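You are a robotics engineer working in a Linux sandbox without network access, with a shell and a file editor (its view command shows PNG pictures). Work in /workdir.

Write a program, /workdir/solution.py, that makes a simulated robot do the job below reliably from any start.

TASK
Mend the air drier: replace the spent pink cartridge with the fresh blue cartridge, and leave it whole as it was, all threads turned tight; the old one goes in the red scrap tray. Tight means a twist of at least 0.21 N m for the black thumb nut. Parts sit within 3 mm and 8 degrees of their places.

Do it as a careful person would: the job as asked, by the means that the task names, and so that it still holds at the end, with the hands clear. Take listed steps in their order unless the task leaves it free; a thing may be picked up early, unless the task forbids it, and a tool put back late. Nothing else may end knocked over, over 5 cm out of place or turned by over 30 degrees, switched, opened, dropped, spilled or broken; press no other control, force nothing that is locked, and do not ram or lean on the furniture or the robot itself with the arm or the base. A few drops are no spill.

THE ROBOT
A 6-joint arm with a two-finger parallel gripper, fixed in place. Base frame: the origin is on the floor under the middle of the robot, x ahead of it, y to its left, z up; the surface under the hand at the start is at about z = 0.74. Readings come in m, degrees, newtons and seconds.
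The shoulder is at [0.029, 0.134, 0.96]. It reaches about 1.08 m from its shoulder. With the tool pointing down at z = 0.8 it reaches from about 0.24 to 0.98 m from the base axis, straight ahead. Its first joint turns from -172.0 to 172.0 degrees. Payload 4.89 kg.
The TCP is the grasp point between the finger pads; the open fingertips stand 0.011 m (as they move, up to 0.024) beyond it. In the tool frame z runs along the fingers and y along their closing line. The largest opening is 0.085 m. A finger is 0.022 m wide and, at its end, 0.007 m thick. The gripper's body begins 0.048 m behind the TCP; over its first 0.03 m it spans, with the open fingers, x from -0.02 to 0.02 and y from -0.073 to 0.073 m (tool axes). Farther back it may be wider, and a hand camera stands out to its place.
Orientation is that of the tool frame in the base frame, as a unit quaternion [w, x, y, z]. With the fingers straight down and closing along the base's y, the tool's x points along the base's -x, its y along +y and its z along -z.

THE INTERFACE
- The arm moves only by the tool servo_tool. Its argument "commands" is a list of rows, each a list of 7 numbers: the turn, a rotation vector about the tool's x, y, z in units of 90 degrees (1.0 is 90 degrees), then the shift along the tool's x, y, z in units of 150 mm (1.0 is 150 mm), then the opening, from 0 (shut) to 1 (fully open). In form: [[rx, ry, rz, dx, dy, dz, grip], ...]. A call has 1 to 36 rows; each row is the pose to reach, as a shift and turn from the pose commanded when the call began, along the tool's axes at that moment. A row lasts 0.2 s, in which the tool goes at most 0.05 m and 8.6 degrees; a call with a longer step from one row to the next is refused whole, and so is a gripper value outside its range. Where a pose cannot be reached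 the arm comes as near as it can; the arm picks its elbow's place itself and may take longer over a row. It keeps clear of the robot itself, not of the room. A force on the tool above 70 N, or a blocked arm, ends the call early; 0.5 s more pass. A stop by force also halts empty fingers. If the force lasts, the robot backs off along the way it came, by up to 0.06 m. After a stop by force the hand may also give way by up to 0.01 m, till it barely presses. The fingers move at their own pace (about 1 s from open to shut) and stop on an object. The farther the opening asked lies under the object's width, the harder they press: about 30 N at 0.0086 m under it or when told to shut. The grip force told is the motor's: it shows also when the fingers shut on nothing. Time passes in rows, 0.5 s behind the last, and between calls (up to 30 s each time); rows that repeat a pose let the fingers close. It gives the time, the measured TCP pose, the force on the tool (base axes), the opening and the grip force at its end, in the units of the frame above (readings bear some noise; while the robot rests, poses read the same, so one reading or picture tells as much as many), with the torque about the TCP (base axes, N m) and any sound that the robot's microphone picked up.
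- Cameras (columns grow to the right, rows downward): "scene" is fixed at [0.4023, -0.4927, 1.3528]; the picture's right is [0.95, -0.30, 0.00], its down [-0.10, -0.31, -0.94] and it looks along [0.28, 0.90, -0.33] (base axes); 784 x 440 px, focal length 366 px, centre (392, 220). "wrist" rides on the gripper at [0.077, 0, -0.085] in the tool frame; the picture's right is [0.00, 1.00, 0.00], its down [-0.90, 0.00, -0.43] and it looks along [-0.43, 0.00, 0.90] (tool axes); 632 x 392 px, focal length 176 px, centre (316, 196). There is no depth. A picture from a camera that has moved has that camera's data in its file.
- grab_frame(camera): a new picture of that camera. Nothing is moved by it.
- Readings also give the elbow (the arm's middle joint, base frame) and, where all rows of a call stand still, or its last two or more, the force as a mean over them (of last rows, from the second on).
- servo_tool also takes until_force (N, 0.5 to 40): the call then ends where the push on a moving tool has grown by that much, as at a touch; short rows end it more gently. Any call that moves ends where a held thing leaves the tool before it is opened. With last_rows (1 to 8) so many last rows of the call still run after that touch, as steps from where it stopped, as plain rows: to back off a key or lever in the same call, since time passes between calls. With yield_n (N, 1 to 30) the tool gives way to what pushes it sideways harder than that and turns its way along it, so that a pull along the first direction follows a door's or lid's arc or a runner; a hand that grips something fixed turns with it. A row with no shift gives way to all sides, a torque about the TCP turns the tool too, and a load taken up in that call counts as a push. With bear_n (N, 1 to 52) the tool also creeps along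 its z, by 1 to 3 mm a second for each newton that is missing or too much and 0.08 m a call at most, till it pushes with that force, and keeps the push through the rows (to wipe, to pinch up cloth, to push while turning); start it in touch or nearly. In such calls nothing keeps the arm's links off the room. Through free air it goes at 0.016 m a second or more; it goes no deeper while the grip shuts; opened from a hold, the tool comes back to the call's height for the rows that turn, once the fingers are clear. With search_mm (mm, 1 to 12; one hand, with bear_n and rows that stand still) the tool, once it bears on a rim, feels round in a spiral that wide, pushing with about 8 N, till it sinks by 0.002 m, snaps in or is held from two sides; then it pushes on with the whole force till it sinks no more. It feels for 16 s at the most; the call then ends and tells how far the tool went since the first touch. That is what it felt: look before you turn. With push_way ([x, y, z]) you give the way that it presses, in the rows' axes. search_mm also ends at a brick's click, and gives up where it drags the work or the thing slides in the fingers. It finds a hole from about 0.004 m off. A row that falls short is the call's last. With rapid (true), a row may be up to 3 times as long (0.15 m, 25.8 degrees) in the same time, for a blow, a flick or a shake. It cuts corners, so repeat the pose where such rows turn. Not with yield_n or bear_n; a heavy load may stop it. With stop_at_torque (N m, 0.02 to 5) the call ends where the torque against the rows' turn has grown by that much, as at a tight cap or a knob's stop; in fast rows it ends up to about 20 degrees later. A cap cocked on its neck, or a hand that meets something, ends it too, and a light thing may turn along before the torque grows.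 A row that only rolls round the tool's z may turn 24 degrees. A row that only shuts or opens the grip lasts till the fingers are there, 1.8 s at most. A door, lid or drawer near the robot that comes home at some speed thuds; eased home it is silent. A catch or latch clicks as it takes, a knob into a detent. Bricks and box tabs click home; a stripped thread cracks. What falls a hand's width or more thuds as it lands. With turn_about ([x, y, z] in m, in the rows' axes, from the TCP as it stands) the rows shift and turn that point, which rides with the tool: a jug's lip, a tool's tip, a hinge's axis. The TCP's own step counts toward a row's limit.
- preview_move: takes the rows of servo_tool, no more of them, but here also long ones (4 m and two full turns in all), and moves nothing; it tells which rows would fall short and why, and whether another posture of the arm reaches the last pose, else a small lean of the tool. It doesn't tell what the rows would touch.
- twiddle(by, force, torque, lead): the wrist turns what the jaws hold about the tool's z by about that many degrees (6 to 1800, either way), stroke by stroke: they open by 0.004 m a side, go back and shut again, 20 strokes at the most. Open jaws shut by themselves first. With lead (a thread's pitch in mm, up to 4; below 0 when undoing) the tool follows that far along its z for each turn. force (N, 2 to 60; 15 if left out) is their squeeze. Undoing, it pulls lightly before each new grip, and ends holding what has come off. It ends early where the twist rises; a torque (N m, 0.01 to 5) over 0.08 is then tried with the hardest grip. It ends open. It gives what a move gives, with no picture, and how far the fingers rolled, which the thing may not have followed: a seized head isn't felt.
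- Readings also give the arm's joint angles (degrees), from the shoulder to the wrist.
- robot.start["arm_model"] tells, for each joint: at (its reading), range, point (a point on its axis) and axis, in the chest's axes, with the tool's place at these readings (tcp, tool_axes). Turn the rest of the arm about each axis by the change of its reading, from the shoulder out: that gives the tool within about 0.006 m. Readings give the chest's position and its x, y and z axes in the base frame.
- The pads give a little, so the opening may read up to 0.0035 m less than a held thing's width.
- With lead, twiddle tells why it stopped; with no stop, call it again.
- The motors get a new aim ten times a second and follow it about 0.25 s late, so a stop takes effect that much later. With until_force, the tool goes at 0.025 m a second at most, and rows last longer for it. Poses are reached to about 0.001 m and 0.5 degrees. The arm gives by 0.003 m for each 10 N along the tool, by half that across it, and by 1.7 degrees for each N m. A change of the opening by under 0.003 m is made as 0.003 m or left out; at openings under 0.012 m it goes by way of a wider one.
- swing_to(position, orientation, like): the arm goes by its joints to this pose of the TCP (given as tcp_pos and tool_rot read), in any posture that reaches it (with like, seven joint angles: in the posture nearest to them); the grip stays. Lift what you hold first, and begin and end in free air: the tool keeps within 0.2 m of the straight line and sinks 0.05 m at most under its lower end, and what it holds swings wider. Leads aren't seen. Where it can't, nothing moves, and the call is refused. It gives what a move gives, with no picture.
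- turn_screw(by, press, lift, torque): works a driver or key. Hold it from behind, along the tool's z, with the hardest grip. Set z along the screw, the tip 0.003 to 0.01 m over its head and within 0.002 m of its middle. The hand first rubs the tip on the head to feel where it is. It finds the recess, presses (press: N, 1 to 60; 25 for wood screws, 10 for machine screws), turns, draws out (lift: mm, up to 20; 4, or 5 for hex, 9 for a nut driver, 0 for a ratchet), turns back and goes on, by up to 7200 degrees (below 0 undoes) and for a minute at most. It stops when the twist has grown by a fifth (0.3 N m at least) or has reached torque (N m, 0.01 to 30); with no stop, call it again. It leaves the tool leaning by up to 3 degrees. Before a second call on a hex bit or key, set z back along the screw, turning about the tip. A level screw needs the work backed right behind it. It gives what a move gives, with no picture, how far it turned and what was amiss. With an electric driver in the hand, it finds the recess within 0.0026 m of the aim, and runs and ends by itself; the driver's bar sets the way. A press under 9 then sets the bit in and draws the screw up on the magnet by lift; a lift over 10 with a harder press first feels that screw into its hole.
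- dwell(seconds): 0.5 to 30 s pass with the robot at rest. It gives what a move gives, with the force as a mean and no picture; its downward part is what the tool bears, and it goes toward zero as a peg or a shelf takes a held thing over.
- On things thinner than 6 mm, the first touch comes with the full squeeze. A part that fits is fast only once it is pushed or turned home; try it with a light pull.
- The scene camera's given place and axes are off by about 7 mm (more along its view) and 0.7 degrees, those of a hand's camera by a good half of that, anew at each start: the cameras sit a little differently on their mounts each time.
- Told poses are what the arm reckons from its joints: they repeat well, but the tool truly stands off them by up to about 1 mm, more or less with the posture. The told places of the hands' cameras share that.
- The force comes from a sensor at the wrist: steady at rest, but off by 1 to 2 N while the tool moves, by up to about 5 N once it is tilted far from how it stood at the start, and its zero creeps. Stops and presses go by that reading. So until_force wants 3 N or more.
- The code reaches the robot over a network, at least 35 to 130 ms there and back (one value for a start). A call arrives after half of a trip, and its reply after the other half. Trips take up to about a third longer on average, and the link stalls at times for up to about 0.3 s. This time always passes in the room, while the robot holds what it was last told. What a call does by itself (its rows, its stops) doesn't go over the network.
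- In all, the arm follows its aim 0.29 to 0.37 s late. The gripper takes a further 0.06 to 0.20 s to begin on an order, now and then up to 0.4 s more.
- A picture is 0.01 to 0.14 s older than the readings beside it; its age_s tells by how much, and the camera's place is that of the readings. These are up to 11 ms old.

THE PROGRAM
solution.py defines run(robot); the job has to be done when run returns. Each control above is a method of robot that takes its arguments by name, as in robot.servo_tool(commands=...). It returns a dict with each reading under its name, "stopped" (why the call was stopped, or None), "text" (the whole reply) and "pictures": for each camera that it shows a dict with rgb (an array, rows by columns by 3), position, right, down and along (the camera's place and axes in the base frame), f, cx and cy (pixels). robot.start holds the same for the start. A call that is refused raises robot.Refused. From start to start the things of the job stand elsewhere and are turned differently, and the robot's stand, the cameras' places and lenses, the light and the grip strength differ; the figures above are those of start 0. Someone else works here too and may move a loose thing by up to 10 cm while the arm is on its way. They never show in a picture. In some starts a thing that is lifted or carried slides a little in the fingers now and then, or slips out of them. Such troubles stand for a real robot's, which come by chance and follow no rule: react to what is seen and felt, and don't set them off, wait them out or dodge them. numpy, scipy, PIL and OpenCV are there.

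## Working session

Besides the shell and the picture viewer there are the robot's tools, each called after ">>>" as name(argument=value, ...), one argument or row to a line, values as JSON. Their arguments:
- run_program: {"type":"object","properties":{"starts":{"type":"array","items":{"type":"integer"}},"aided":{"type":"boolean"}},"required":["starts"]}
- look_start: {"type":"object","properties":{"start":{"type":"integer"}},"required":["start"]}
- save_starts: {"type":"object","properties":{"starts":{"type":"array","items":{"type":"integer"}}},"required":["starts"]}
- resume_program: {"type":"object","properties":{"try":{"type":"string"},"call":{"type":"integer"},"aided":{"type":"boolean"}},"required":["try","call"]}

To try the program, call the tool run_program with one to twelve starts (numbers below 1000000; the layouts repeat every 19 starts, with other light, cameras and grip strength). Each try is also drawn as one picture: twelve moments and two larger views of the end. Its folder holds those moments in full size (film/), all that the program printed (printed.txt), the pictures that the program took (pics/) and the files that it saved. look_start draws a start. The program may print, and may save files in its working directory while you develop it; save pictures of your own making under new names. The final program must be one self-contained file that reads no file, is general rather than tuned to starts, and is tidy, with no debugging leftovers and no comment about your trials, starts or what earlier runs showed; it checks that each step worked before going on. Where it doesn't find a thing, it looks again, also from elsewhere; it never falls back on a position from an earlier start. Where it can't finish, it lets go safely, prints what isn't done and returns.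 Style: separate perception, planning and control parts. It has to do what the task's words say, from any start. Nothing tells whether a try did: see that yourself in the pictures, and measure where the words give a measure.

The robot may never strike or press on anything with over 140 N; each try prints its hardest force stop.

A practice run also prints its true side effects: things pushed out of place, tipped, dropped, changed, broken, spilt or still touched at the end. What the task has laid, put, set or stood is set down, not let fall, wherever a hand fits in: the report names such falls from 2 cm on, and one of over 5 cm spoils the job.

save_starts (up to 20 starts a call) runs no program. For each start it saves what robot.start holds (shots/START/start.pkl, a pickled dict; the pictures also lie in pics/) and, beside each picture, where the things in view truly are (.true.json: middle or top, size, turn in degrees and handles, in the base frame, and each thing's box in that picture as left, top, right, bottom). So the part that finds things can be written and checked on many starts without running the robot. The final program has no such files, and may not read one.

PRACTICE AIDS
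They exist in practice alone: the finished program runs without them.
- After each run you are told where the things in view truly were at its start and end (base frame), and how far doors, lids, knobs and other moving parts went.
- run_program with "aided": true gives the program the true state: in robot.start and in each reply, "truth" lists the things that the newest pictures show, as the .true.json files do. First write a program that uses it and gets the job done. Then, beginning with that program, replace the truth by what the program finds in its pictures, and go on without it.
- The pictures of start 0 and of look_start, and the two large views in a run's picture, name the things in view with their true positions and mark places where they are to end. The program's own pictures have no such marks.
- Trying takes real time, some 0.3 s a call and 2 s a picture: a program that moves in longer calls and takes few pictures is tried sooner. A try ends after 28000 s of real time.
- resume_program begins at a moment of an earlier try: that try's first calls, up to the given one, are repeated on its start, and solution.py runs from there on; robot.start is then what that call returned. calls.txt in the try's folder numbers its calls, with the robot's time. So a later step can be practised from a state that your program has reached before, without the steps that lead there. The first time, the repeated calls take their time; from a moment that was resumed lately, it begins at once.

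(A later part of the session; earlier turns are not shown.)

View /workdir/pics/a.png

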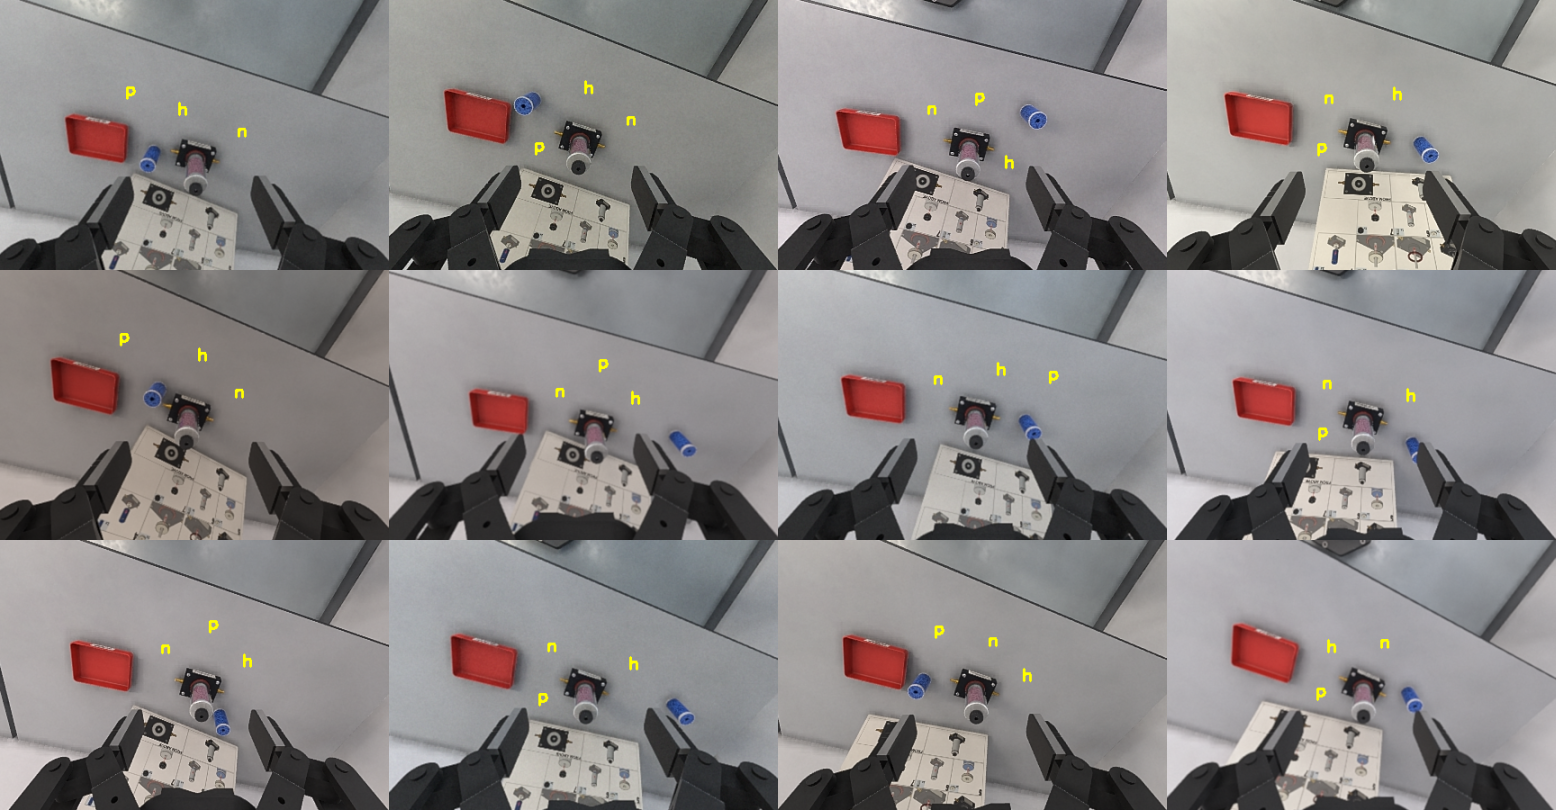

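```bash
cd /workdir && ls && wc -l src/*.py && cat src/a_head.py && cat src/d_plan.py
```

```text
base.py
build.sh
cal0.py
calerr.py
core.py
dev.txt
ed.py
exp
exp.sh
falls.py
held.py
lg.py
losses.py
mont.py
pics
runs
sh.py
shots
solution.py
src
start0
t1.py
t10.py
t2.py
t3.py
t4.py
t5.py
t6.py
t7.py
t8.py
t9.py
v1
  168 src/a_head.py
  250 src/b_percept.py
   76 src/c_percept2.py
  128 src/c_percept3.py
  339 src/d_plan.py
  524 src/e_control.py
   61 src/z_dev.py
 1546 total
"""Replace the cartridge of the air drier.

The drier is a stack on a tie rod: seal, felt pad, cartridge, felt pad, hood, thumb nut.
Lengths are in metres, angles in degrees, forces in newtons.
"""
from contextlib import suppress
from dataclasses import dataclass, replace
from functools import cached_property, partial
from itertools import islice, pairwise, product

import cv2
import numpy as np
from scipy import ndimage
from scipy.optimize import least_squares, minimize
from scipy.spatial.transform import Rotation

UP = np.array([0.0, 0.0, 1.0])
NOMINAL_BENCH = 0.74
CLEARANCE = 0.02


@dataclass(frozen=True)
class Part:
    """A round part of the drier."""
    name: str
    pieces: tuple   # its cylinders from the top down, each as (radius, length, look)
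    leans: tuple    # how far its axis may stand off upright when it rests on the bench
    seat: float     # height of its foot over the bench when fitted
    depth: float    # how far under its top the TCP grips it
    squeeze: float  # the opening to ask for when holding it
    sure: float     # the score from which on a match in close views is believed

    @property
    def radius(self):
        return self.pieces[0][0]

    @property
    def looks(self):
        return self.pieces[0][2]

    @cached_property
    def height(self):
        return sum(length for _, length, _ in self.pieces)

    @property
    def opening(self):
        """The opening at which the fingers pass it freely."""
        return 2 * self.radius + 0.022

    @property
    def slack(self):
        """How far it can slide down in the fingers before it leaves them."""
        return self.depth + fingertip_reach(2 * self.radius)

    @property
    def headroom(self):
        """How high it is carried over what it must not touch."""
        return max(CLEARANCE, self.slack + 0.004)

    def rise(self, lean):
        """The height of its top over its lowest point at this lean."""
        up, out = np.cos(np.radians(lean)), abs(np.sin(np.radians(lean)))
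        depths = np.cumsum([length for _, length, _ in self.pieces])
        return max(max(depth * up, (depth - length) * up) + radius * out
                   for (radius, length, _), depth in zip(self.pieces, depths))


def cartridge(name, colour):
    pieces = tuple((0.021, length, colour) for length in (0.005, 0.074, 0.005))
    return Part(name, pieces, (0, 90), seat=0.046, depth=0.010, squeeze=0.0, sure=0.33)


NUT = Part("thumb nut", ((0.0153, 0.0113, "dark"), (0.0095, 0.0087, "brass")), (0, 46, 90, 180),
           seat=0.145, depth=-0.006, squeeze=0.0, sure=0.42)
HOOD = Part("hood", ((0.028, 0.005, "light"), (0.028, 0.108, "clear")), (0, 90, 180),
            seat=0.032, depth=0.012, squeeze=0.0, sure=0.25)
PAD = Part("felt pad", ((0.021, 0.009, "light"),), (0, 45, 90),
           seat=0.130, depth=-0.0155, squeeze=0.0365, sure=0.5)
SPENT = cartridge("spent cartridge", "pink")
FRESH = cartridge("fresh cartridge", "blue")
OLD_STACK = (SPENT, PAD, HOOD, NUT)
NEW_STACK = (FRESH, PAD, HOOD, NUT)

BORE_RADIUS = 0.0046
ROD_TOP, NUT_ENTRY = 0.158, 0.006
DRIER_TOP = NUT.seat + NUT.height
BLOCK_SIZE, BLOCK_TOP, PORT_REACH = np.array([0.11, 0.082]), 0.028, 0.075
TRAY_SIZE, TRAY_RIM, TRAY_FLOOR = np.array([0.16, 0.12]), 0.03, 0.004
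LEAFLET_WIDTH, LEAFLET_SLOPE = 0.42, 2.0
THREAD_PITCH_MM = 1.25
TIGHT_TORQUE = 0.32

MOST_ROUNDS = 24

MAX_OPENING, FEELER_OPENING, FINGER_WIDTH = 0.085, 0.016, 0.022
WRIST_RADIUS = 0.065
CAMERA_PLACE = np.array([0.0768, 0.0, -0.0851])
CAMERA_AXES = np.array([[0, 1, 0], [-0.90265, 0, -0.43037], [-0.43037, 0, 0.90265]]).T


class Setback(Exception):
    """A step went wrong and can be tried again."""


class Impasse(Exception):
    """A step cannot be done."""


def unit(vector):
    return vector / np.linalg.norm(vector, axis=-1, keepdims=True)


def heading(angle):
    """The level unit vector(s) at this azimuth."""
    angle = np.radians(angle)
    return np.stack([np.cos(angle), np.sin(angle), np.zeros_like(angle)], axis=-1)


def at_height(point, z):
    return np.array([point[0], point[1], z])


def apart(a, b):
    """The level distance between points."""
    return np.linalg.norm(np.asarray(a)[..., :2] - np.asarray(b)[..., :2], axis=-1)


def beyond(offsets, angle, size):
    """How far these offsets from its middle lie outside a level rectangle with this azimuth and size."""
    return (np.abs(offsets @ heading(np.array([angle, angle + 90])).T) - size / 2).max(axis=-1)


def wrap(angle):
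    return (angle + 180.0) % 360.0 - 180.0


@dataclass(frozen=True)
class Lie:
    """How a round part lies: the middle of its top face, and its axis from foot to top."""
    top: np.ndarray
    axis: np.ndarray

    @classmethod
    def standing(cls, part, foot):
        return cls(foot + UP * part.height, UP)

    @classmethod
    def resting(cls, part, point, lean, azimuth):
        """The part at rest with its middle over this point, its top leaning toward the azimuth."""
        axis = np.cos(np.radians(lean)) * UP + np.sin(np.radians(lean)) * heading(azimuth)
        return cls(at_height(point + axis * part.height / 2, point[2] + part.rise(lean)), axis)

    def shifted(self, shift):
        return Lie(self.top + shift, self.axis)

    def at_depth(self, depth):
        return self.top - np.multiply.outer(depth, self.axis)

    @property
    def lean(self):
        return np.degrees(np.arccos(np.clip(self.axis[2], -1, 1)))


def fingertip_reach(opening):
    """How far the fingertips stand beyond the TCP at this opening."""
    return 0.024 - 0.013 * (opening / MAX_OPENING) ** 2.3


# ----------------------------------------------------------------------------------------------
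# Planning
# ----------------------------------------------------------------------------------------------

@dataclass(frozen=True)
class Pose:
    """A tool pose. With no tilt the tool points down and the camera stands behind it, seen along yaw;
    a tilt swings the fingers forward, about their closing line."""
    place: np.ndarray
    yaw: float
    tilt: float = 0.0
    roll: float = 0.0

    @classmethod
    def from_reading(cls, reading):
        w, x, y, z = reading["tool_rot"]
        turn = Rotation.from_quat([x, y, z, w]) * Rotation.from_euler("y", 180, degrees=True)
        yaw, pitch, roll = turn.as_euler("ZYX", degrees=True)
        unwound = reading["joint angles"][0] - reading["joint angles"][-1]
        return cls(np.array(reading["tcp_pos"], float), unwound + wrap(yaw - unwound), -pitch, roll)

    @property
    def angles(self):
        return np.array([self.yaw, self.tilt, self.roll])

    @cached_property
    def axes(self):
        return Rotation.from_euler("ZYX", self.angles * [1, -1, 1], degrees=True).as_matrix() * [-1, 1, -1]

    def locate(self, points):
        """Points of the tool frame, in the base frame."""
        return self.place + points @ self.axes.T

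    def distance(self, other):
        return np.linalg.norm(other.place - self.place)

    def shifted(self, shift):
        return replace(self, place=self.place + shift)

    def at_height(self, z):
        return replace(self, place=at_height(self.place, z))

    def toward(self, other, share):
        return Pose(self.place + share * (other.place - self.place),
                    *(self.angles + share * (other.angles - self.angles)))

    def steps_to(self, other, stride):
        """Evenly spaced poses up to the other one."""
        count = max(1, int(np.ceil(self.distance(other) / stride)),
                    int(np.ceil(np.linalg.norm(other.angles - self.angles) / 8)))
        return [self.toward(other, k / count) for k in range(1, count + 1)]


@dataclass(frozen=True)
class Grasp:
    """How a part sits in the hand: its top in the tool frame, and the tilt at which it is upright."""
    part: Part
    top: np.ndarray
    tilt: float

    @classmethod
    def of(cls, part, lie, tool):
        """The grasp on a part that the fingers have centred between them."""
        x, _, z = lie.axis @ tool.axes
        return cls(part, (lie.top - tool.place) @ tool.axes * [1, 0, 1], np.degrees(np.arctan2(-x, -z)))

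    @property
    def axis(self):
        return -np.array([np.sin(np.radians(self.tilt)), 0, np.cos(np.radians(self.tilt))])

    def lie(self, tool):
        return Lie(tool.locate(self.top), tool.axes @ self.axis)

    def foot(self, tool):
        return self.lie(tool).at_depth(self.part.height)

    def tool_for(self, point, yaw, lean=0.0):
        """The tool pose that rests the part on this point, upright or leaning along yaw."""
        tool = Pose(np.zeros(3), yaw, self.tilt - lean)
        return tool.shifted(Lie.resting(self.part, point, lean, yaw).top - self.lie(tool).top)

    def spheres(self):
        """Spheres (x, y, z, radius) in the tool frame that cover the part, with room for it to slide."""
        part, rim = self.part, min(0.008, self.part.height / 2)
        across, length = np.cross(self.axis, [0, 1, 0]), part.height + part.headroom - CLEARANCE
        return [(*(self.top - down * self.axis + x * across + [0, y, 0]), rim)
                for down in np.linspace(rim, length - rim, int(length / 0.03) + 2)
                for x, y, _ in heading(np.arange(0.0, 360, 45)) * (part.radius - rim)]


class Reach:
    """Which poses the arm reaches in its present posture, from the link lengths of its model."""

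    def __init__(self, start):
        model = start["arm_model"]
        point, axis = np.array(model["point"]), np.array(model["axis"])
        across = np.eye(3) - np.outer(axis[1], axis[1])
        self.origin = np.array(start["chest position"]) + at_height(point[0], point[1][2])
        self.length = sum(np.linalg.norm(across @ (point[a] - point[b])) for a, b in ((3, 1), (4, 3)))
        self.side = (point[6] - point[0]) @ axis[1]
        self.link = abs((point[6] - point[5]) @ axis[5])
        self.hand = abs((np.array(model["tcp"]) - point[5]) @ axis[6])

    def azimuth(self, point):
        """The first joint's angle with the wrist over this point: the yaw at which the last joint is at rest."""
        x, y = (point - self.origin)[:2]
        return np.degrees(np.arctan2(y, x) - np.arcsin(min(1.0, self.side / np.hypot(x, y))))

    def wrist(self, pose):
        """The middles of the wrist's two housings, and the end of the forearm."""
        outer = pose.place - self.hand * pose.axes[:, 2]
        normal = heading(self.azimuth(outer) + 90)
        inner = outer - self.link * unit(np.cross(pose.axes[:, 2], normal))
        return np.array([outer, inner, inner - self.side * normal])

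    def allows(self, pose):
        outer, inner, forearm = self.wrist(pose)
        azimuth, link = self.azimuth(outer), unit(outer - inner)
        last = np.degrees(np.arctan2(-pose.axes[:, 1] @ link, pose.axes[:, 1] @ np.cross(link, pose.axes[:, 2])))
        last = pose.yaw - azimuth + wrap(last - pose.yaw + azimuth)
        return (np.linalg.norm(forearm - self.origin) < self.length - 0.005 and apart(outer, self.origin) > 0.33
                and abs(last) < 168 and abs(azimuth) < 165)

    def nearest(self, pose):
        """The pose, moved toward the middle of the arm's range as far as is needed to reach it."""
        out = at_height(pose.place - self.origin, 0)
        step = 0.005 * unit(out) * np.sign(0.6 - np.linalg.norm(out))
        return next((moved for moved in (pose.shifted(k * step) for k in range(80)) if self.allows(moved)), pose)


def finger_spheres(opening, grasp=None):
    """Spheres in the tool frame that cover the fingers and what they hold."""
    half, tip, spheres = opening / 2, fingertip_reach(opening), grasp.spheres() if grasp else []
    for side in (-1, 1):
        spheres += [(x, side * (half + 0.004), z, 0.004) for x in (-0.008, 0.008) for z in (tip - 0.004, tip - 0.018)]
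        spheres += [(0, side * (half + 0.013), tip - 0.04, 0.016), (0, side * (half / 2 + 0.031), -0.06, 0.022)]
    return np.array(spheres)


def hand_spheres(opening, grasp=None):
    """Spheres in the tool frame that cover the whole hand, its camera and what it holds."""
    return np.array([*finger_spheres(opening, grasp), (0, 0, -0.11, 0.045), (0, 0, -0.16, 0.045), (0, 0, -0.075, 0.03),
                     (0.085, 0, -0.098, 0.026), (0.055, 0, -0.112, 0.02), (-0.05, 0, -0.115, 0.028)])


class Scene:
    """What stands on the bench, and how the hand gets about among it."""

    def __init__(self, reach, drier):
        self.reach = reach
        self.drier = drier
        self.bench = drier[2]
        self.stack = {part: self.seated(part) for part in OLD_STACK}
        self.loose = {}     # how the parts off the rod lie
        self.missing = {}   # where the foot of each lost part was last
        self.block = self.tray = self.leaflet = self.grid = self.room = self.inland = None

    def seated(self, part):
        return Lie.standing(part, self.drier + UP * part.seat)

    def is_off(self, part):
        return part not in self.stack

    def is_home(self, part):
        return part in self.stack and abs(self.stack[part].top[2] - self.seated(part).top[2]) < 0.002

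    def in_tray(self, part):
        if part not in self.loose or self.tray is None:
            return False
        ends = self.loose[part].at_depth(np.array([0, part.height]))
        lowest = self.loose[part].top[2] - part.rise(self.loose[part].lean)
        return beyond(ends - self.tray[0], self.tray[1], TRAY_SIZE).max() < 0 and lowest < self.bench + 0.012

    def stands(self, part):
        """Whether the part stands upright on the bare bench."""
        lie = self.loose[part]
        return lie.lean < 15 and abs(lie.top[2] - part.height - self.bench) < 0.008 and not self.in_tray(part)

    def is_possible(self, part, lie):
        """Whether the part can lie so, neither in the bench nor in the drier."""
        middle = lie.at_depth(part.height / 2) - self.drier
        in_block = middle[2] < BLOCK_TOP and beyond(middle, self.block, BLOCK_SIZE) < 0.003
        return not in_block and apart(middle, (0, 0)) > 0.02 and lie.top[2] - part.rise(lie.lean) > self.bench - 0.008

    def obstacles(self, without=()):
        """Upright cylinders (x, y, radius, top) that cover the things, save those named."""
        along, across = heading(np.array([self.block, self.block + 90]))
        length, width = BLOCK_SIZE / 2 - 0.008
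        posts = [(self.drier + x * along + y * across, 0.01, self.bench + BLOCK_TOP)
                 for x in np.linspace(-length, length, 9) for y in np.linspace(-width, width, 7)]
        posts += [(self.drier + x * along, 0.006, self.bench + 0.02) for x in np.linspace(-PORT_REACH, PORT_REACH, 15)]
        if "stack" not in without:
            posts += [(self.drier, 0.004, self.bench + ROD_TOP), (self.drier, 0.021, self.bench + SPENT.seat)]
            posts += [(self.drier, part.radius, lie.top[2]) for part, lie in self.stack.items()]
        for part, lie in self.loose.items():
            if part not in without:
                posts += [(point, part.radius, point[2] + part.radius * apart(lie.axis, UP))
                          for point in lie.at_depth(np.linspace(0, part.height, 5))]
        if self.tray is not None:
            middle, angle = self.tray
            sides = heading(np.array([angle, angle + 90])) * TRAY_SIZE[:, None] / 2
            for share in np.linspace(-1, 1, 13):
                posts += [(middle + share * a + sign * b, 0.006, self.bench + TRAY_RIM)
                          for a, b in (sides, sides[::-1]) for sign in (-1, 1)]
        if self.leaflet is not None:
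            start, end, lean = self.leaflet
            unseen = max(0.0, LEAFLET_WIDTH - apart(start, end))
            for along in np.arange(-unseen, apart(start, end) + unseen, 0.02):
                posts += [(start + along * unit(end - start) + depth * lean, 0.012, self.bench + LEAFLET_SLOPE * depth)
                          for depth in np.arange(0.01, 0.15, 0.02)]
        return np.array([(place[0], place[1], radius, top) for place, radius, top in posts])

    def gap(self, pose, spheres, obstacles):
        """The least gap between the obstacles and the hand and wrist; -1 out of reach or in the bench."""
        centres = np.vstack([pose.locate(spheres[:, :3]), self.reach.wrist(pose)])[:, None]
        radii = np.append(spheres[:, 3], [WRIST_RADIUS] * 3)[:, None]
        if (centres[..., 2] - radii).min() < self.bench - 0.005 or not self.reach.allows(pose):
            return -1.0
        beside = np.maximum(apart(centres, obstacles) - obstacles[:, 2], 0)
        above = np.maximum(centres[..., 2] - obstacles[:, 3], 0)
        return float((np.hypot(beside, above) - radii).min())

    def route(self, start, goal, spheres, levels):
        """A path that keeps clear of everything, and as near as it can to the levels given for its two ends."""
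        obstacles, line = self.obstacles(), [start, *start.steps_to(goal, 0.02)]
        ends = [(end.place, self.gap(end, spheres, obstacles)) for end in (start, goal)]
        if ends[1][1] == -1:
            raise Setback("the hand cannot get there")

        def clear_height(pose, level):
            wanted = min(CLEARANCE, *(max(gap, 0.0) + apart(pose.place, place) / 2 for place, gap in ends)) - 0.002
            options = []
            for z in np.arange(level, max(level, self.bench + 0.36) + 0.001, 0.005):
                options.append((self.gap(self.reach.nearest(pose.at_height(z)), spheres, obstacles), z))
                if options[-1][0] >= wanted:
                    return z
            if max(options)[0] < 0.004:
                raise Setback("there is no clear way for the hand")
            return max(options)[1]

        heights = [clear_height(pose, level) for pose, level in zip(line, np.linspace(*levels, len(line)))]
        heights = ndimage.maximum_filter1d(heights, 5)
        corners = [start, *(pose.at_height(z) for pose, z in zip(line, heights)), goal]
        path = [pose for a, b in pairwise(corners) if a.distance(b) > 0.002 or a.yaw != b.yaw
                for pose in a.steps_to(b, 0.025)]
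        return [self.reach.nearest(pose) for pose in (*path, goal, goal)]

    def clearest(self, options, spheres, without=()):
        """Of (effort, poses) options, the poses that best combine little effort with room for the hand, if any."""
        obstacles, best = self.obstacles(without), (np.inf, None)
        for effort, poses in sorted(options, key=lambda option: option[0]):
            if effort >= best[0]:
                break
            gap = min(self.gap(pose, spheres, obstacles) for pose in poses)
            if gap > 0.002:
                best = min(best, (effort + 1200 * max(0.0, CLEARANCE - gap), poses), key=lambda option: option[0])
        return best[1]

    def yaws(self, point, liked=None):
        """Yaws for the tool at this point, each with its effort: the turn from the liked one, or from rest."""
        rest = self.reach.azimuth(point)
        liked = rest if liked is None else liked
        return [(abs(turn) / 15, liked + turn) for turn in range(-330, 331, 15) if abs(liked + turn - rest) < 166]

    def upright_grip(self, part, lie, lift):
        """A pose to grip a part in that stands on the bench or on the rod, and the same lifted."""
        over_rod = self.drier + UP * (ROD_TOP + part.headroom + part.height - part.depth + 0.003)
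        tilts = [tilt for tilt in (range(-30, 31, 10) if part.depth > 0 else [0])
                 if any(self.reach.allows(Pose(over_rod, yaw, tilt)) for _, yaw in self.yaws(over_rod))]
        grips = [(effort + abs(tilt) / 2.5, Pose(lie.top - UP * part.depth, yaw, tilt))
                 for effort, yaw in self.yaws(lie.top) for tilt in tilts]
        options = [(effort, [pose, pose.shifted(UP * lift)]) for effort, pose in grips]
        return self.clearest(options, hand_spheres(part.opening), ["stack" if part in self.stack else part])

    def rescue_grip(self, part):
        """A pose to grip a fallen part in, the same lifted, and the least lean at which it can then be set down."""
        lie = self.loose[part]
        waist = min(0.025, sum(length for radius, length, _ in part.pieces if radius == part.radius) / 2)
        contact = lie.at_depth(part.height - waist if part is HOOD and lie.lean > 135 else waist)
        floor, tip = max(self.bench, lie.top[2] - part.rise(lie.lean)), fingertip_reach(2 * part.radius)
        yaws = self.yaws(contact)
        if 10 < lie.lean < 170:
            azimuth, rest = np.degrees(np.arctan2(lie.axis[1], lie.axis[0])), self.reach.azimuth(contact)
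            yaws = [(abs(turn) / 15, rest + turn) for turn in wrap(azimuth - rest + np.array([0, 180]))]
        grips = []
        for (effort, yaw), tilt in product(yaws, range(-60, 61, 5)):
            pose = Pose(contact, yaw, tilt)
            pose = pose.shifted(pose.axes[:, 2] * (FINGER_WIDTH / 2 - tip))
            corners = pose.locate(np.array([[-FINGER_WIDTH / 2, 0, tip], [FINGER_WIDTH / 2, 0, tip]]))
            grips.append((effort, pose.shifted(UP * max(0.0, floor + 0.002 - corners[:, 2].min()))))
        spheres = hand_spheres(part.opening)
        for lean in (0, -90, 90):
            options = []
            for effort, pose in grips:
                resting = Grasp.of(part, lie, pose).tool_for(np.zeros(3), 0.0, lean)
                if abs(resting.tilt) < 76 and (resting.locate(spheres[:, :3])[:, 2] - spheres[:, 3]).min() > -0.001:
                    options.append((effort + (pose.tilt ** 2 + resting.tilt ** 2) / 200, [pose, pose.shifted(UP * 0.07)]))
            if poses := self.clearest(options, spheres, without=[part]):
                return *poses, lean
        raise Setback(f"the fingers cannot get round the fallen {part.name}")

    def resting_yaw(self, grasp, point, liked, lean=0.0, rise=0.06, without=()):
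        """A yaw at which the hand has room to lower the held part onto this point and to let go."""
        options = [(effort, [grasp.tool_for(point + UP * z, yaw, lean) for z in (0, rise / 2, rise)])
                   for effort, yaw in self.yaws(point, liked)]
        if poses := self.clearest(options, hand_spheres(grasp.part.opening), without):
            return poses[0].yaw
        raise Setback(f"the hand has no room to put the {grasp.part.name} there")

    def lookouts(self, point, height):
        """Clear poses, this high over the bench or higher, from which the camera sees a point from three sides."""
        obstacles, spheres, poses = self.obstacles(), hand_spheres(MAX_OPENING), []
        for yaw in self.reach.azimuth(point) + np.array([-100, 0, 100]):
            ray = UP - 0.45 * heading(yaw)
            options = (self.reach.nearest(Pose(point + 0.04 * heading(yaw) + z * ray, yaw))
                       for z in np.arange(height, 0.4, 0.03))
            poses += islice((pose for pose in options if self.gap(pose, spheres, obstacles) > 0.01), 1)
        return poses

    def parking_place(self, part):
        """A free place on the bench near the drier, with room round it for the hand."""
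        room = self.room.copy()
        spacing = np.full(room.shape, 0.15)
        for other, lie in self.loose.items():
            if other is not part:
                for end in lie.at_depth(np.array([0, other.height])):
                    spacing = np.minimum(spacing, apart(self.grid, end))
        if self.tray is not None:
            room = np.minimum(room, apart(self.grid, self.tray[0]) - 0.1)
        away = apart(self.grid, self.drier)
        stretch = apart(self.grid, self.reach.origin)
        cost = away + 4 * (0.15 - spacing) + 4 * np.maximum(0.14 - away, 0) + 4 * np.maximum(0.07 - room, 0)
        cost += 0.6 * np.maximum(0.22 - self.inland, 0)
        cost[(room < part.radius + 0.02) | (spacing < 0.08) | (stretch > 0.84) | (stretch < 0.4)] = np.inf
        if not np.isfinite(cost.min()):
            raise Setback(f"there is no room on the bench for the {part.name}")
        return self.grid[np.unravel_index(np.argmin(cost), cost.shape)].copy()
```

```bash
cd /workdir && cat src/e_control.py
```

```text
# ----------------------------------------------------------------------------------------------
# Control
# ----------------------------------------------------------------------------------------------

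class Arm:
    """Moves of the tool to poses in the base frame."""

    def __init__(self, robot):
        self.robot = robot
        self.reading = robot.start
        self.aim = self.pose
        self.opening = min(robot.start["grip_width"], MAX_OPENING)

    @property
    def pose(self):
        return Pose.from_reading(self.reading)

    @property
    def width(self):
        return self.reading["grip_width"]

    def holds(self, part):
        return -0.008 < self.width - 2 * part.radius < 0.004 and self.reading["finger_force"] > 0.7

    def _row(self, pose):
        turn = Rotation.from_matrix(self.aim.axes.T @ pose.axes).as_rotvec(degrees=True) / 90
        shift = self.aim.axes.T @ (pose.place - self.aim.place) / 0.15
        return [float(value) for value in (*turn, *shift, self.opening / MAX_OPENING)]

    def follow(self, poses, **options):
        """Go through the poses; true if nothing stopped the tool."""
        for first in range(0, len(poses), 36):
            chunk = poses[first:first + 36]
            self.reading = self.robot.servo_tool(commands=[self._row(pose) for pose in chunk], **options)
            if self.reading["stopped"] or "bear_n" in options:
                self.aim = self.pose
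                return False
            fell_short = "out of reach" in self.reading["text"] or self.pose.distance(chunk[-1]) > 0.005
            self.aim = self.pose if fell_short else chunk[-1]
        if self.pose.distance(self.aim) < 0.002:
            self.aim = self.aim.toward(self.pose, 0.3)
        return True

    def move(self, goal, stride=0.02):
        return self.follow([*self.aim.steps_to(goal, stride), goal])

    def feel(self, goal, force=4.0, stride=0.004):
        """Go slowly toward the goal; true if the tool met something on the way."""
        return not self.follow(self.aim.steps_to(goal, stride), until_force=force)

    def grip(self, opening):
        self.opening = min(opening, MAX_OPENING)
        for _ in range(3):
            if self.follow([self.aim] * 2):
                break

    def search(self, push):
        """Press down on a rim and feel round for the hole; true if the part is in it."""
        way = [float(value) for value in self.aim.axes.T @ -UP]
        self.follow([self.aim] * 3, bear_n=push, search_mm=6, push_way=way)
        return "held from two sides" in (self.reading["stopped"] or "")

    def twiddle(self, **options):
        """Turn what is between the fingers; gives why it stopped, if it did."""
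        self.reading = self.robot.twiddle(**options)
        self.aim = self.pose
        self.opening = 0.0 if self.reading["finger_force"] > 3 else min(self.width, MAX_OPENING)
        return self.reading["stopped"]


class Job:
    """The steps of the repair."""

    def __init__(self, robot):
        self.robot = robot
        self.arm = Arm(robot)
        self.reach = Reach(robot.start)
        self.camera = HandCamera()
        self.scene = None
        self.grasp = None
        self.tight = False

    # Looking and feeling

    def look(self, hide_fingers=True):
        tool = self.arm.pose
        view = self.camera.view(self.robot.grab_frame(camera="wrist")["pictures"]["wrist"], tool)
        if hide_fingers:
            spheres = finger_spheres(self.arm.width, self.grasp)
            view.hide(tool.locate(spheres[:, :3]), spheres[:, 3])
        return view

    def spot_drier(self):
        """Find the drier; gives the top of its nut and the overview that shows it."""
        def sightings():
            yield [View(picture) for picture in self.robot.start["pictures"].values()]
            for azimuth in (0.0, -50.0, -100.0, 50.0, 100.0):
                self.swing_over(0.75 * heading(azimuth))
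                yield [self.look(), View(self.robot.grab_frame(camera="scene")["pictures"]["scene"])]

        for views in sightings():
            for guess in find_driers(views, NOMINAL_BENCH):
                self.swing_over(guess)
                view = self.look()
                for foot in find_driers([view], NOMINAL_BENCH)[:1]:
                    for top, _ in find_tops(view, NUT, foot, 0.045, NOMINAL_BENCH + DRIER_TOP)[:1]:
                        return top, view
        raise Impasse("the drier cannot be found")

    def overview(self, point):
        """A high pose from which the camera has the bench round this point in view."""
        yaw = self.reach.azimuth(point)
        return self.reach.nearest(Pose(at_height(point, NOMINAL_BENCH + 0.36) - 0.14 * heading(yaw), yaw))

    def swing_over(self, point):
        goal = self.overview(point)
        self.arm.follow([self.reach.nearest(pose) for pose in (*self.arm.aim.steps_to(goal, 0.025), goal)])

    def survey(self):
        """Find the drier, calibrate the camera on its nut and map the bench."""
        self.camera = HandCamera()
        top, overview = self.spot_drier()
        shots = [(overview, self.arm.pose, top)]
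        rest = self.reach.azimuth(top)
        for rise, turn, ahead in ((0.095, 0, -0.02), (0.035, 100, 0.077), (0.035, 160, 0), (0.035, -90, 0),
                                  (0.035, 0, 0)):
            pose = Pose(top + UP * rise + ahead * heading(rest + turn), rest + turn)
            if self.reach.allows(pose):
                self.arm.move(pose)
                view = self.look(hide_fingers=False)
                shots += [(view, self.arm.pose, seen) for seen, _ in find_tops(view, NUT, top, 0.025, top[2])[:1]]
        top = np.median([seen for _, _, seen in shots[-3:]], axis=0)
        self.arm.move(Pose(top + UP * 0.045, rest))
        height = self.feel_top(top[2] - 0.02)
        if height is None:
            raise Setback("the thumb nut is not where it was seen")
        top, fit = self.camera.calibrate(shots, at_height(top, height))
        if np.sum(fit > 0.5) < 4:
            raise Setback("the thumb nut was not seen clearly")
        scene = Scene(self.reach, top - UP * DRIER_TOP)
        views = [view for view, _, _ in shots]
        scene.grid, scene.room, scene.inland = map_bench(overview, scene.drier)
        scene.block = find_block(views[1], scene.drier)
        scene.leaflet = find_leaflet(views[1], scene.drier)
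        scene.tray = next(filter(None, (find_tray(view, scene.drier, 0.5, scene.bench) for view in views)), None)
        self.scene = scene
        if not any(self.sight(view, FRESH, scene.drier, 0.45) for view in views):
            scene.missing[FRESH] = scene.drier - 0.1 * heading(rest)

    def feel_top(self, lowest):
        """The height of what lies beside the rod under the fingertips; None if nothing does down to the lowest."""
        over, reach = self.arm.aim, fingertip_reach(FEELER_OPENING)
        self.arm.grip(FEELER_OPENING)
        touched = self.arm.feel(over.at_height(lowest + reach), stride=0.003)
        height = self.arm.pose.place[2] - reach
        self.arm.move(over)
        return height if touched else None

    def feel_seat(self, part):
        """Feel whether the part is on the rod, and note how high it sits."""
        scene, seated = self.scene, self.scene.seated(part)
        over = Pose(scene.drier + UP * (ROD_TOP + 0.05), self.reach.azimuth(scene.drier))
        while over.place[2] + 0.01 < self.arm.aim.place[2] and self.reach.allows(over.shifted(UP * 0.01)):
            over = over.shifted(UP * 0.01)
        self.travel(over)
        height = self.feel_top(seated.top[2] - 0.005)
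        scene.stack.pop(part, None)
        if height is not None and height > seated.top[2] - 0.003:
            scene.stack[part] = Lie(at_height(seated.top, height), UP)
        return part in scene.stack

    def sight(self, view, part, near, within):
        """Note where the part stands, if the view shows it upright and on a level with the point near it."""
        for top, _ in find_tops(view, part, near, within, near[2] + part.height):
            top, share = refine_top(view, part, top)
            if share > 0.72:
                self.scene.loose[part] = Lie(top, UP)
                return True
        return False

    def refresh(self):
        """Look, and note where the standing parts are now; gives those that were seen."""
        scene, view = self.scene, self.look()
        return [part for part, lie in list(scene.loose.items())
                if scene.stands(part) and self.sight(view, part, at_height(lie.top, scene.bench), 0.13)]

    def study(self, point, height):
        """Views of a point of the bench from several sides."""
        views = []
        for pose in self.scene.lookouts(point, height):
            with suppress(Setback):
                self.travel(pose)
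                views.append(self.look())
        return views

    def sweep(self, first):
        """Sets of high views, with the point that they are aimed at: this one, then others over the bench."""
        along = heading(self.scene.block)
        for middle in (first, *(self.scene.drier + shift * along for shift in (-0.25, 0.25, 0.0))):
            if views := self.study(at_height(middle, self.scene.bench), 0.33):
                yield views, middle

    def candidates(self, views, part, points, spread):
        fits = find_part(views, part, points, spread) if views else []
        return [(lie, score) for lie, score in fits if self.scene.is_possible(part, lie)]

    def recover(self, part):
        """Find a part that has slipped, tipped or been moved."""
        scene, last = self.scene, self.scene.missing[part]
        if apart(last, scene.drier) > 0.06 or not self.feel_seat(part):
            self.arm.grip(MAX_OPENING)
            if (lie := self.search_bench(part, last)) is not None:
                scene.loose[part] = right_way_round(part, lie, last)
        del scene.missing[part]

    def search_bench(self, part, last):
        """How the part lies, from high views and then close ones; None if it is not seen."""
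        bench, tried = self.scene.bench, []
        for views, middle in self.sweep(last):
            for lead, _ in self.candidates(views, part, suspects(views, part, middle, 0.3, bench), 0.024)[:4]:
                point = at_height(lead.at_depth(part.height / 2), bench)
                if all(apart(point, other) > 0.02 for other in tried):
                    tried.append(point)
                    close = self.study(point, 0.18 + 1.6 * (lead.at_depth(part.height / 2)[2] - bench))
                    for lie, score in self.candidates(close, part, [point], 0.012)[:1]:
                        if score > part.sure:
                            return lie
        return None

    def inspect_grasp(self):
        """Note how the held part sits in the fingers, if it has plainly slid."""
        tool, part = self.arm.pose, self.grasp.part
        lie = self.grasp.lie(tool)
        slide = find_slide(self.look(hide_fingers=False), part, lie)
        if slide > 0.005:
            self.grasp = Grasp.of(part, lie.shifted(-UP * slide), tool)

    # Moving

    def carry(self, plan):
        """Follow the path that the plan gives, making sure of what the fingers hold."""
        for _ in range(3):
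            arrived = self.arm.follow(plan())
            self.check_hold()
            if arrived:
                return
            if "left the tool" not in self.arm.reading["stopped"]:
                break
        raise Setback("the arm was stopped on its way")

    def travel(self, goal):
        """Go to the goal: low with a part, so that it cannot fall far, and high with an empty hand."""
        def plan():
            heights = np.array([self.arm.aim.place[2], goal.place[2]])
            levels = [heights.min()] * 2 if self.grasp else np.maximum(heights, self.scene.bench + HOOD.height + 0.04)
            return self.scene.route(self.arm.aim, goal, hand_spheres(self.arm.width, self.grasp), levels)

        self.carry(plan)

    def lift(self, height):
        goal = self.arm.aim.shifted(UP * height)
        self.carry(lambda: [*self.arm.aim.steps_to(goal, 0.01), goal])

    def lower(self, goal):
        """Lower the held part toward the goal; true if it met something."""
        for _ in range(3):
            touched = self.arm.feel(goal)
            self.check_hold()
            if not touched or "left the tool" not in self.arm.reading["stopped"]:
                break
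        return touched

    def check_hold(self):
        if self.grasp is not None and not self.arm.holds(self.grasp.part):
            part = self.grasp.part
            self.scene.missing[part] = self.grasp.foot(self.arm.aim)
            self.release(part)
            raise Setback(f"the {part.name} has left the fingers")

    def take(self, part, pose):
        """From above, close the open fingers on the part."""
        lie = self.scene.stack.pop(part, None) or self.scene.loose.pop(part)
        blocked = self.arm.feel(pose, force=5.0)
        if not blocked:
            self.arm.grip(part.squeeze)
        if blocked or not self.arm.holds(part):
            self.scene.missing[part] = lie.at_depth(part.height)
            self.release(part)
            raise Setback(f"the fingers missed the {part.name}")
        self.grasp = Grasp.of(part, lie, self.arm.aim)

    def release(self, part):
        """Open the fingers and lift them clear of the part."""
        self.arm.grip(part.opening)
        self.grasp = None
        self.lift(part.depth + 0.055)

    def set_down(self, point, lean=0.0):
        """Rest the held part on this point, let go, and see where it is."""
        scene, part = self.scene, self.grasp.part
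        yaw = scene.resting_yaw(self.grasp, point, None if lean else self.arm.aim.yaw, lean)
        self.travel(self.grasp.tool_for(point + UP * part.headroom, yaw, lean))
        if not self.lower(self.grasp.tool_for(point - UP * 0.02, yaw, lean)):
            self.lift(0.04)
            raise Setback(f"nothing bears the {part.name} there")
        foot = self.grasp.foot(self.arm.aim)
        self.release(part)
        if lean or not self.sight(self.look(), part, point, 0.03):
            scene.missing[part] = foot

    def park(self, lean=0.0):
        """Set the held part down on a free place of the bench."""
        self.refresh()
        self.set_down(self.scene.parking_place(self.grasp.part), lean)

    def fetch(self, part):
        """Pick the part up from the bench; false if it first had to be set up in a free place."""
        scene = self.scene
        if part not in scene.loose:
            raise Impasse(f"the {part.name} cannot be found")
        self.refresh()
        self.arm.grip(part.opening + 0.006)
        for _ in range(6):
            lie = scene.loose[part]
            grip = scene.stands(part) and scene.upright_grip(part, lie, part.depth + 0.055)
            if not grip:
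                self.rescue(part)
                return False
            pose, hover = grip
            self.travel(hover)
            if part not in self.refresh():
                break
            if apart(scene.loose[part].top, lie.top) < 0.003:
                self.take(part, pose.shifted(scene.loose[part].top - lie.top))
                self.lift(part.headroom)
                return True
        scene.missing[part] = scene.loose.pop(part).at_depth(part.height)
        raise Setback(f"the {part.name} is not where it was")

    def rescue(self, part):
        """Pick up a part that has fallen, and set it down as nearly upright as the hand can."""
        pose, hover, lean = self.scene.rescue_grip(part)
        self.arm.grip(part.opening)
        self.travel(hover)
        self.take(part, pose)
        self.lift(part.headroom + 0.01)
        self.park(lean)

    # Steps

    def straddle_nut(self):
        """Bring the open fingers to the sides of the nut on the rod."""
        pose = Pose(self.scene.stack[NUT].top - UP * NUT.depth, self.reach.azimuth(self.scene.drier))
        self.travel(pose.shifted(UP * 0.035))
        self.arm.grip(NUT.opening)
        if self.arm.feel(pose):
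            self.release(NUT)
            raise Setback("the fingers do not get round the thumb nut")

    def unscrew(self):
        self.straddle_nut()
        self.tight = False
        for _ in range(5):
            if self.arm.twiddle(by=-1800, force=20, lead=-THREAD_PITCH_MM) or self.arm.holds(NUT):
                break
        del self.scene.stack[NUT]
        self.grasp = Grasp(NUT, np.array([0, 0, -NUT.depth]), 0.0)
        self.check_hold()
        self.lift(NUT.headroom)

    def tighten(self):
        self.straddle_nut()
        lowest = self.scene.seated(NUT).top[2] - NUT.depth - 0.002
        for _ in range(6):
            stop = self.arm.twiddle(by=1800, force=15, lead=THREAD_PITCH_MM, torque=TIGHT_TORQUE)
            if stop or self.arm.pose.place[2] < lowest:
                break
        self.release(NUT)
        if not self.feel_seat(NUT):
            self.scene.missing[NUT] = self.scene.drier
        elif self.scene.is_home(NUT):
            self.tight = "rose to the torque" in (stop or "")
        else:
            self.unscrew()
        if not self.tight:
            raise Setback("the thumb nut is not tight")

    def take_off(self, part):
        """Grip the topmost part of the stack and draw it off the rod."""
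        scene = self.scene
        if part is not list(scene.stack)[-1]:
            raise Impasse(f"the {part.name} is not free to come off")
        if part is NUT:
            return self.unscrew()
        lie = scene.stack[part]
        lift = max(0.0, scene.bench + ROD_TOP - lie.at_depth(part.height)[2]) + part.headroom
        if not (grip := scene.upright_grip(part, lie, lift)):
            raise Impasse(f"the hand has no room to take the {part.name} off")
        pose = grip[0]
        self.travel(pose.at_height(max(lie.top[2], scene.bench + ROD_TOP) + 0.045))
        self.arm.grip(part.opening)
        self.take(part, pose)
        self.lift(lift)

    def scrap(self):
        """Stand the spent cartridge in the tray."""
        scene = self.scene
        if scene.tray is None:
            self.search_tray()
        if SPENT in scene.stack:
            self.take_off(SPENT)
        elif not self.fetch(SPENT):
            return
        for _ in range(6):
            floor = scene.tray[0] + UP * TRAY_FLOOR
            yaw = scene.resting_yaw(self.grasp, floor, self.arm.aim.yaw)
            over = floor + UP * (TRAY_RIM - TRAY_FLOOR + SPENT.headroom) + 0.03 * heading(yaw)
            self.travel(self.reach.nearest(self.grasp.tool_for(over, yaw)))
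            scene.tray = find_tray(self.look(), floor, 0.15, scene.bench)
            if scene.tray is None:
                raise Setback("the tray is not where it was")
            if apart(scene.tray[0], floor) < 0.01:
                return self.set_down(scene.tray[0] + UP * TRAY_FLOOR)

    def search_tray(self):
        scene = self.scene
        found = (find_tray(view, middle, 0.4, scene.bench) for views, middle in self.sweep(scene.drier) for view in views)
        scene.tray = next(filter(None, found), None)
        if scene.tray is None:
            raise Impasse("the scrap tray cannot be found")

    def slide_on(self):
        """Bring the held part over the rod, lower it as far as it goes and let go."""
        scene, part = self.scene, self.grasp.part
        rest = scene.drier + UP * (ROD_TOP - NUT_ENTRY if part is NUT else part.seat)
        over = scene.drier + UP * (ROD_TOP + part.headroom)
        yaw = scene.resting_yaw(self.grasp, rest, self.arm.aim.yaw, rise=over[2] - rest[2], without=["stack"])
        hover = self.grasp.tool_for(over, yaw)
        for _ in range(2):
            self.travel(hover)
            self.inspect_grasp()
            if self.thread(rest[2]):
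                self.release(part)
                scene.missing[part] = rest
                return
            self.lift(hover.place[2] - self.arm.aim.place[2])
        raise Setback(f"the {part.name} does not go onto the rod")

    def thread(self, rest):
        """Lower the held part till its foot rests at this height, feeling for its hole where it catches."""
        part = self.grasp.part
        hole = part.height - part.pieces[0][1] if part is HOOD else 0.0
        threaded = (rest + self.scene.bench + ROD_TOP - hole) / 2
        for _ in range(3):
            self.lower(self.arm.aim.shifted(UP * (rest - 0.012 - self.grasp.foot(self.arm.aim)[2])))
            caught = self.grasp.foot(self.arm.aim)[2]
            if caught < threaded:
                return True
            in_hole = self.arm.search(3.0 if part is PAD else 5.0)
            self.check_hold()
            if caught - self.grasp.foot(self.arm.aim)[2] < 0.0015:
                return in_hole
        return False

    def fit(self, part):
        """Put the part on the rod; one that sits too high comes off again, the nut is screwed down."""
        scene = self.scene
        if not all(map(scene.is_home, NEW_STACK[:NEW_STACK.index(part)])) or SPENT in scene.stack:
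            raise Impasse(f"the drier is not ready for the {part.name}")
        if part is NUT and part in scene.stack:
            self.tighten()
        elif part in scene.stack:
            self.take_off(part)
        elif self.fetch(part):
            self.slide_on()

    def is_fitted(self, part):
        return SPENT not in self.scene.stack and self.scene.is_home(part) and (self.tight or part is not NUT)

    def persist(self, step, done):
        """Repeat a step till it is done, in between putting down what is held and finding what is lost."""
        for _ in range(MOST_ROUNDS):
            try:
                if self.grasp is not None:
                    self.park()
                elif self.scene is not None and self.scene.missing:
                    self.recover(next(iter(self.scene.missing)))
                elif done():
                    return True
                else:
                    step()
            except (Setback, self.robot.Refused) as setback:
                print(f"Setback: {setback}.")
            except Impasse as impasse:
                print(f"Stuck: {impasse}.")
                break
        return False

    def withdraw(self):
        """Put down whatever is still held, right where it is, and take the hand up and away."""
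        with suppress(Setback, self.robot.Refused):
            if self.grasp is not None:
                part = self.grasp.part
                self.lower(self.arm.aim.shifted(UP * (self.scene.bench - 0.02 - self.grasp.foot(self.arm.aim)[2])))
                self.release(part)
            self.travel(self.overview(self.scene.drier))

    def mend(self):
        """Do the repair; gives the steps that are not done."""
        if not self.persist(self.survey, lambda: self.scene is not None):
            return ["find and mend the drier"]
        scene = self.scene
        steps = [(f"take the {part.name} off", partial(self.take_off, part), partial(scene.is_off, part))
                 for part in (NUT, HOOD, PAD)]
        steps += [("put the spent cartridge in the tray", self.scrap, partial(scene.in_tray, SPENT))]
        steps += [(f"fit the {part.name}", partial(self.fit, part), partial(self.is_fitted, part)) for part in NEW_STACK]
        undone = [name for name, step, done in steps if not self.persist(step, done)]
        self.withdraw()
        return undone


def run(robot):
    undone = Job(robot).mend()
    print(f"Not done: {'; '.join(undone)}." if undone else "The drier is mended.")
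```

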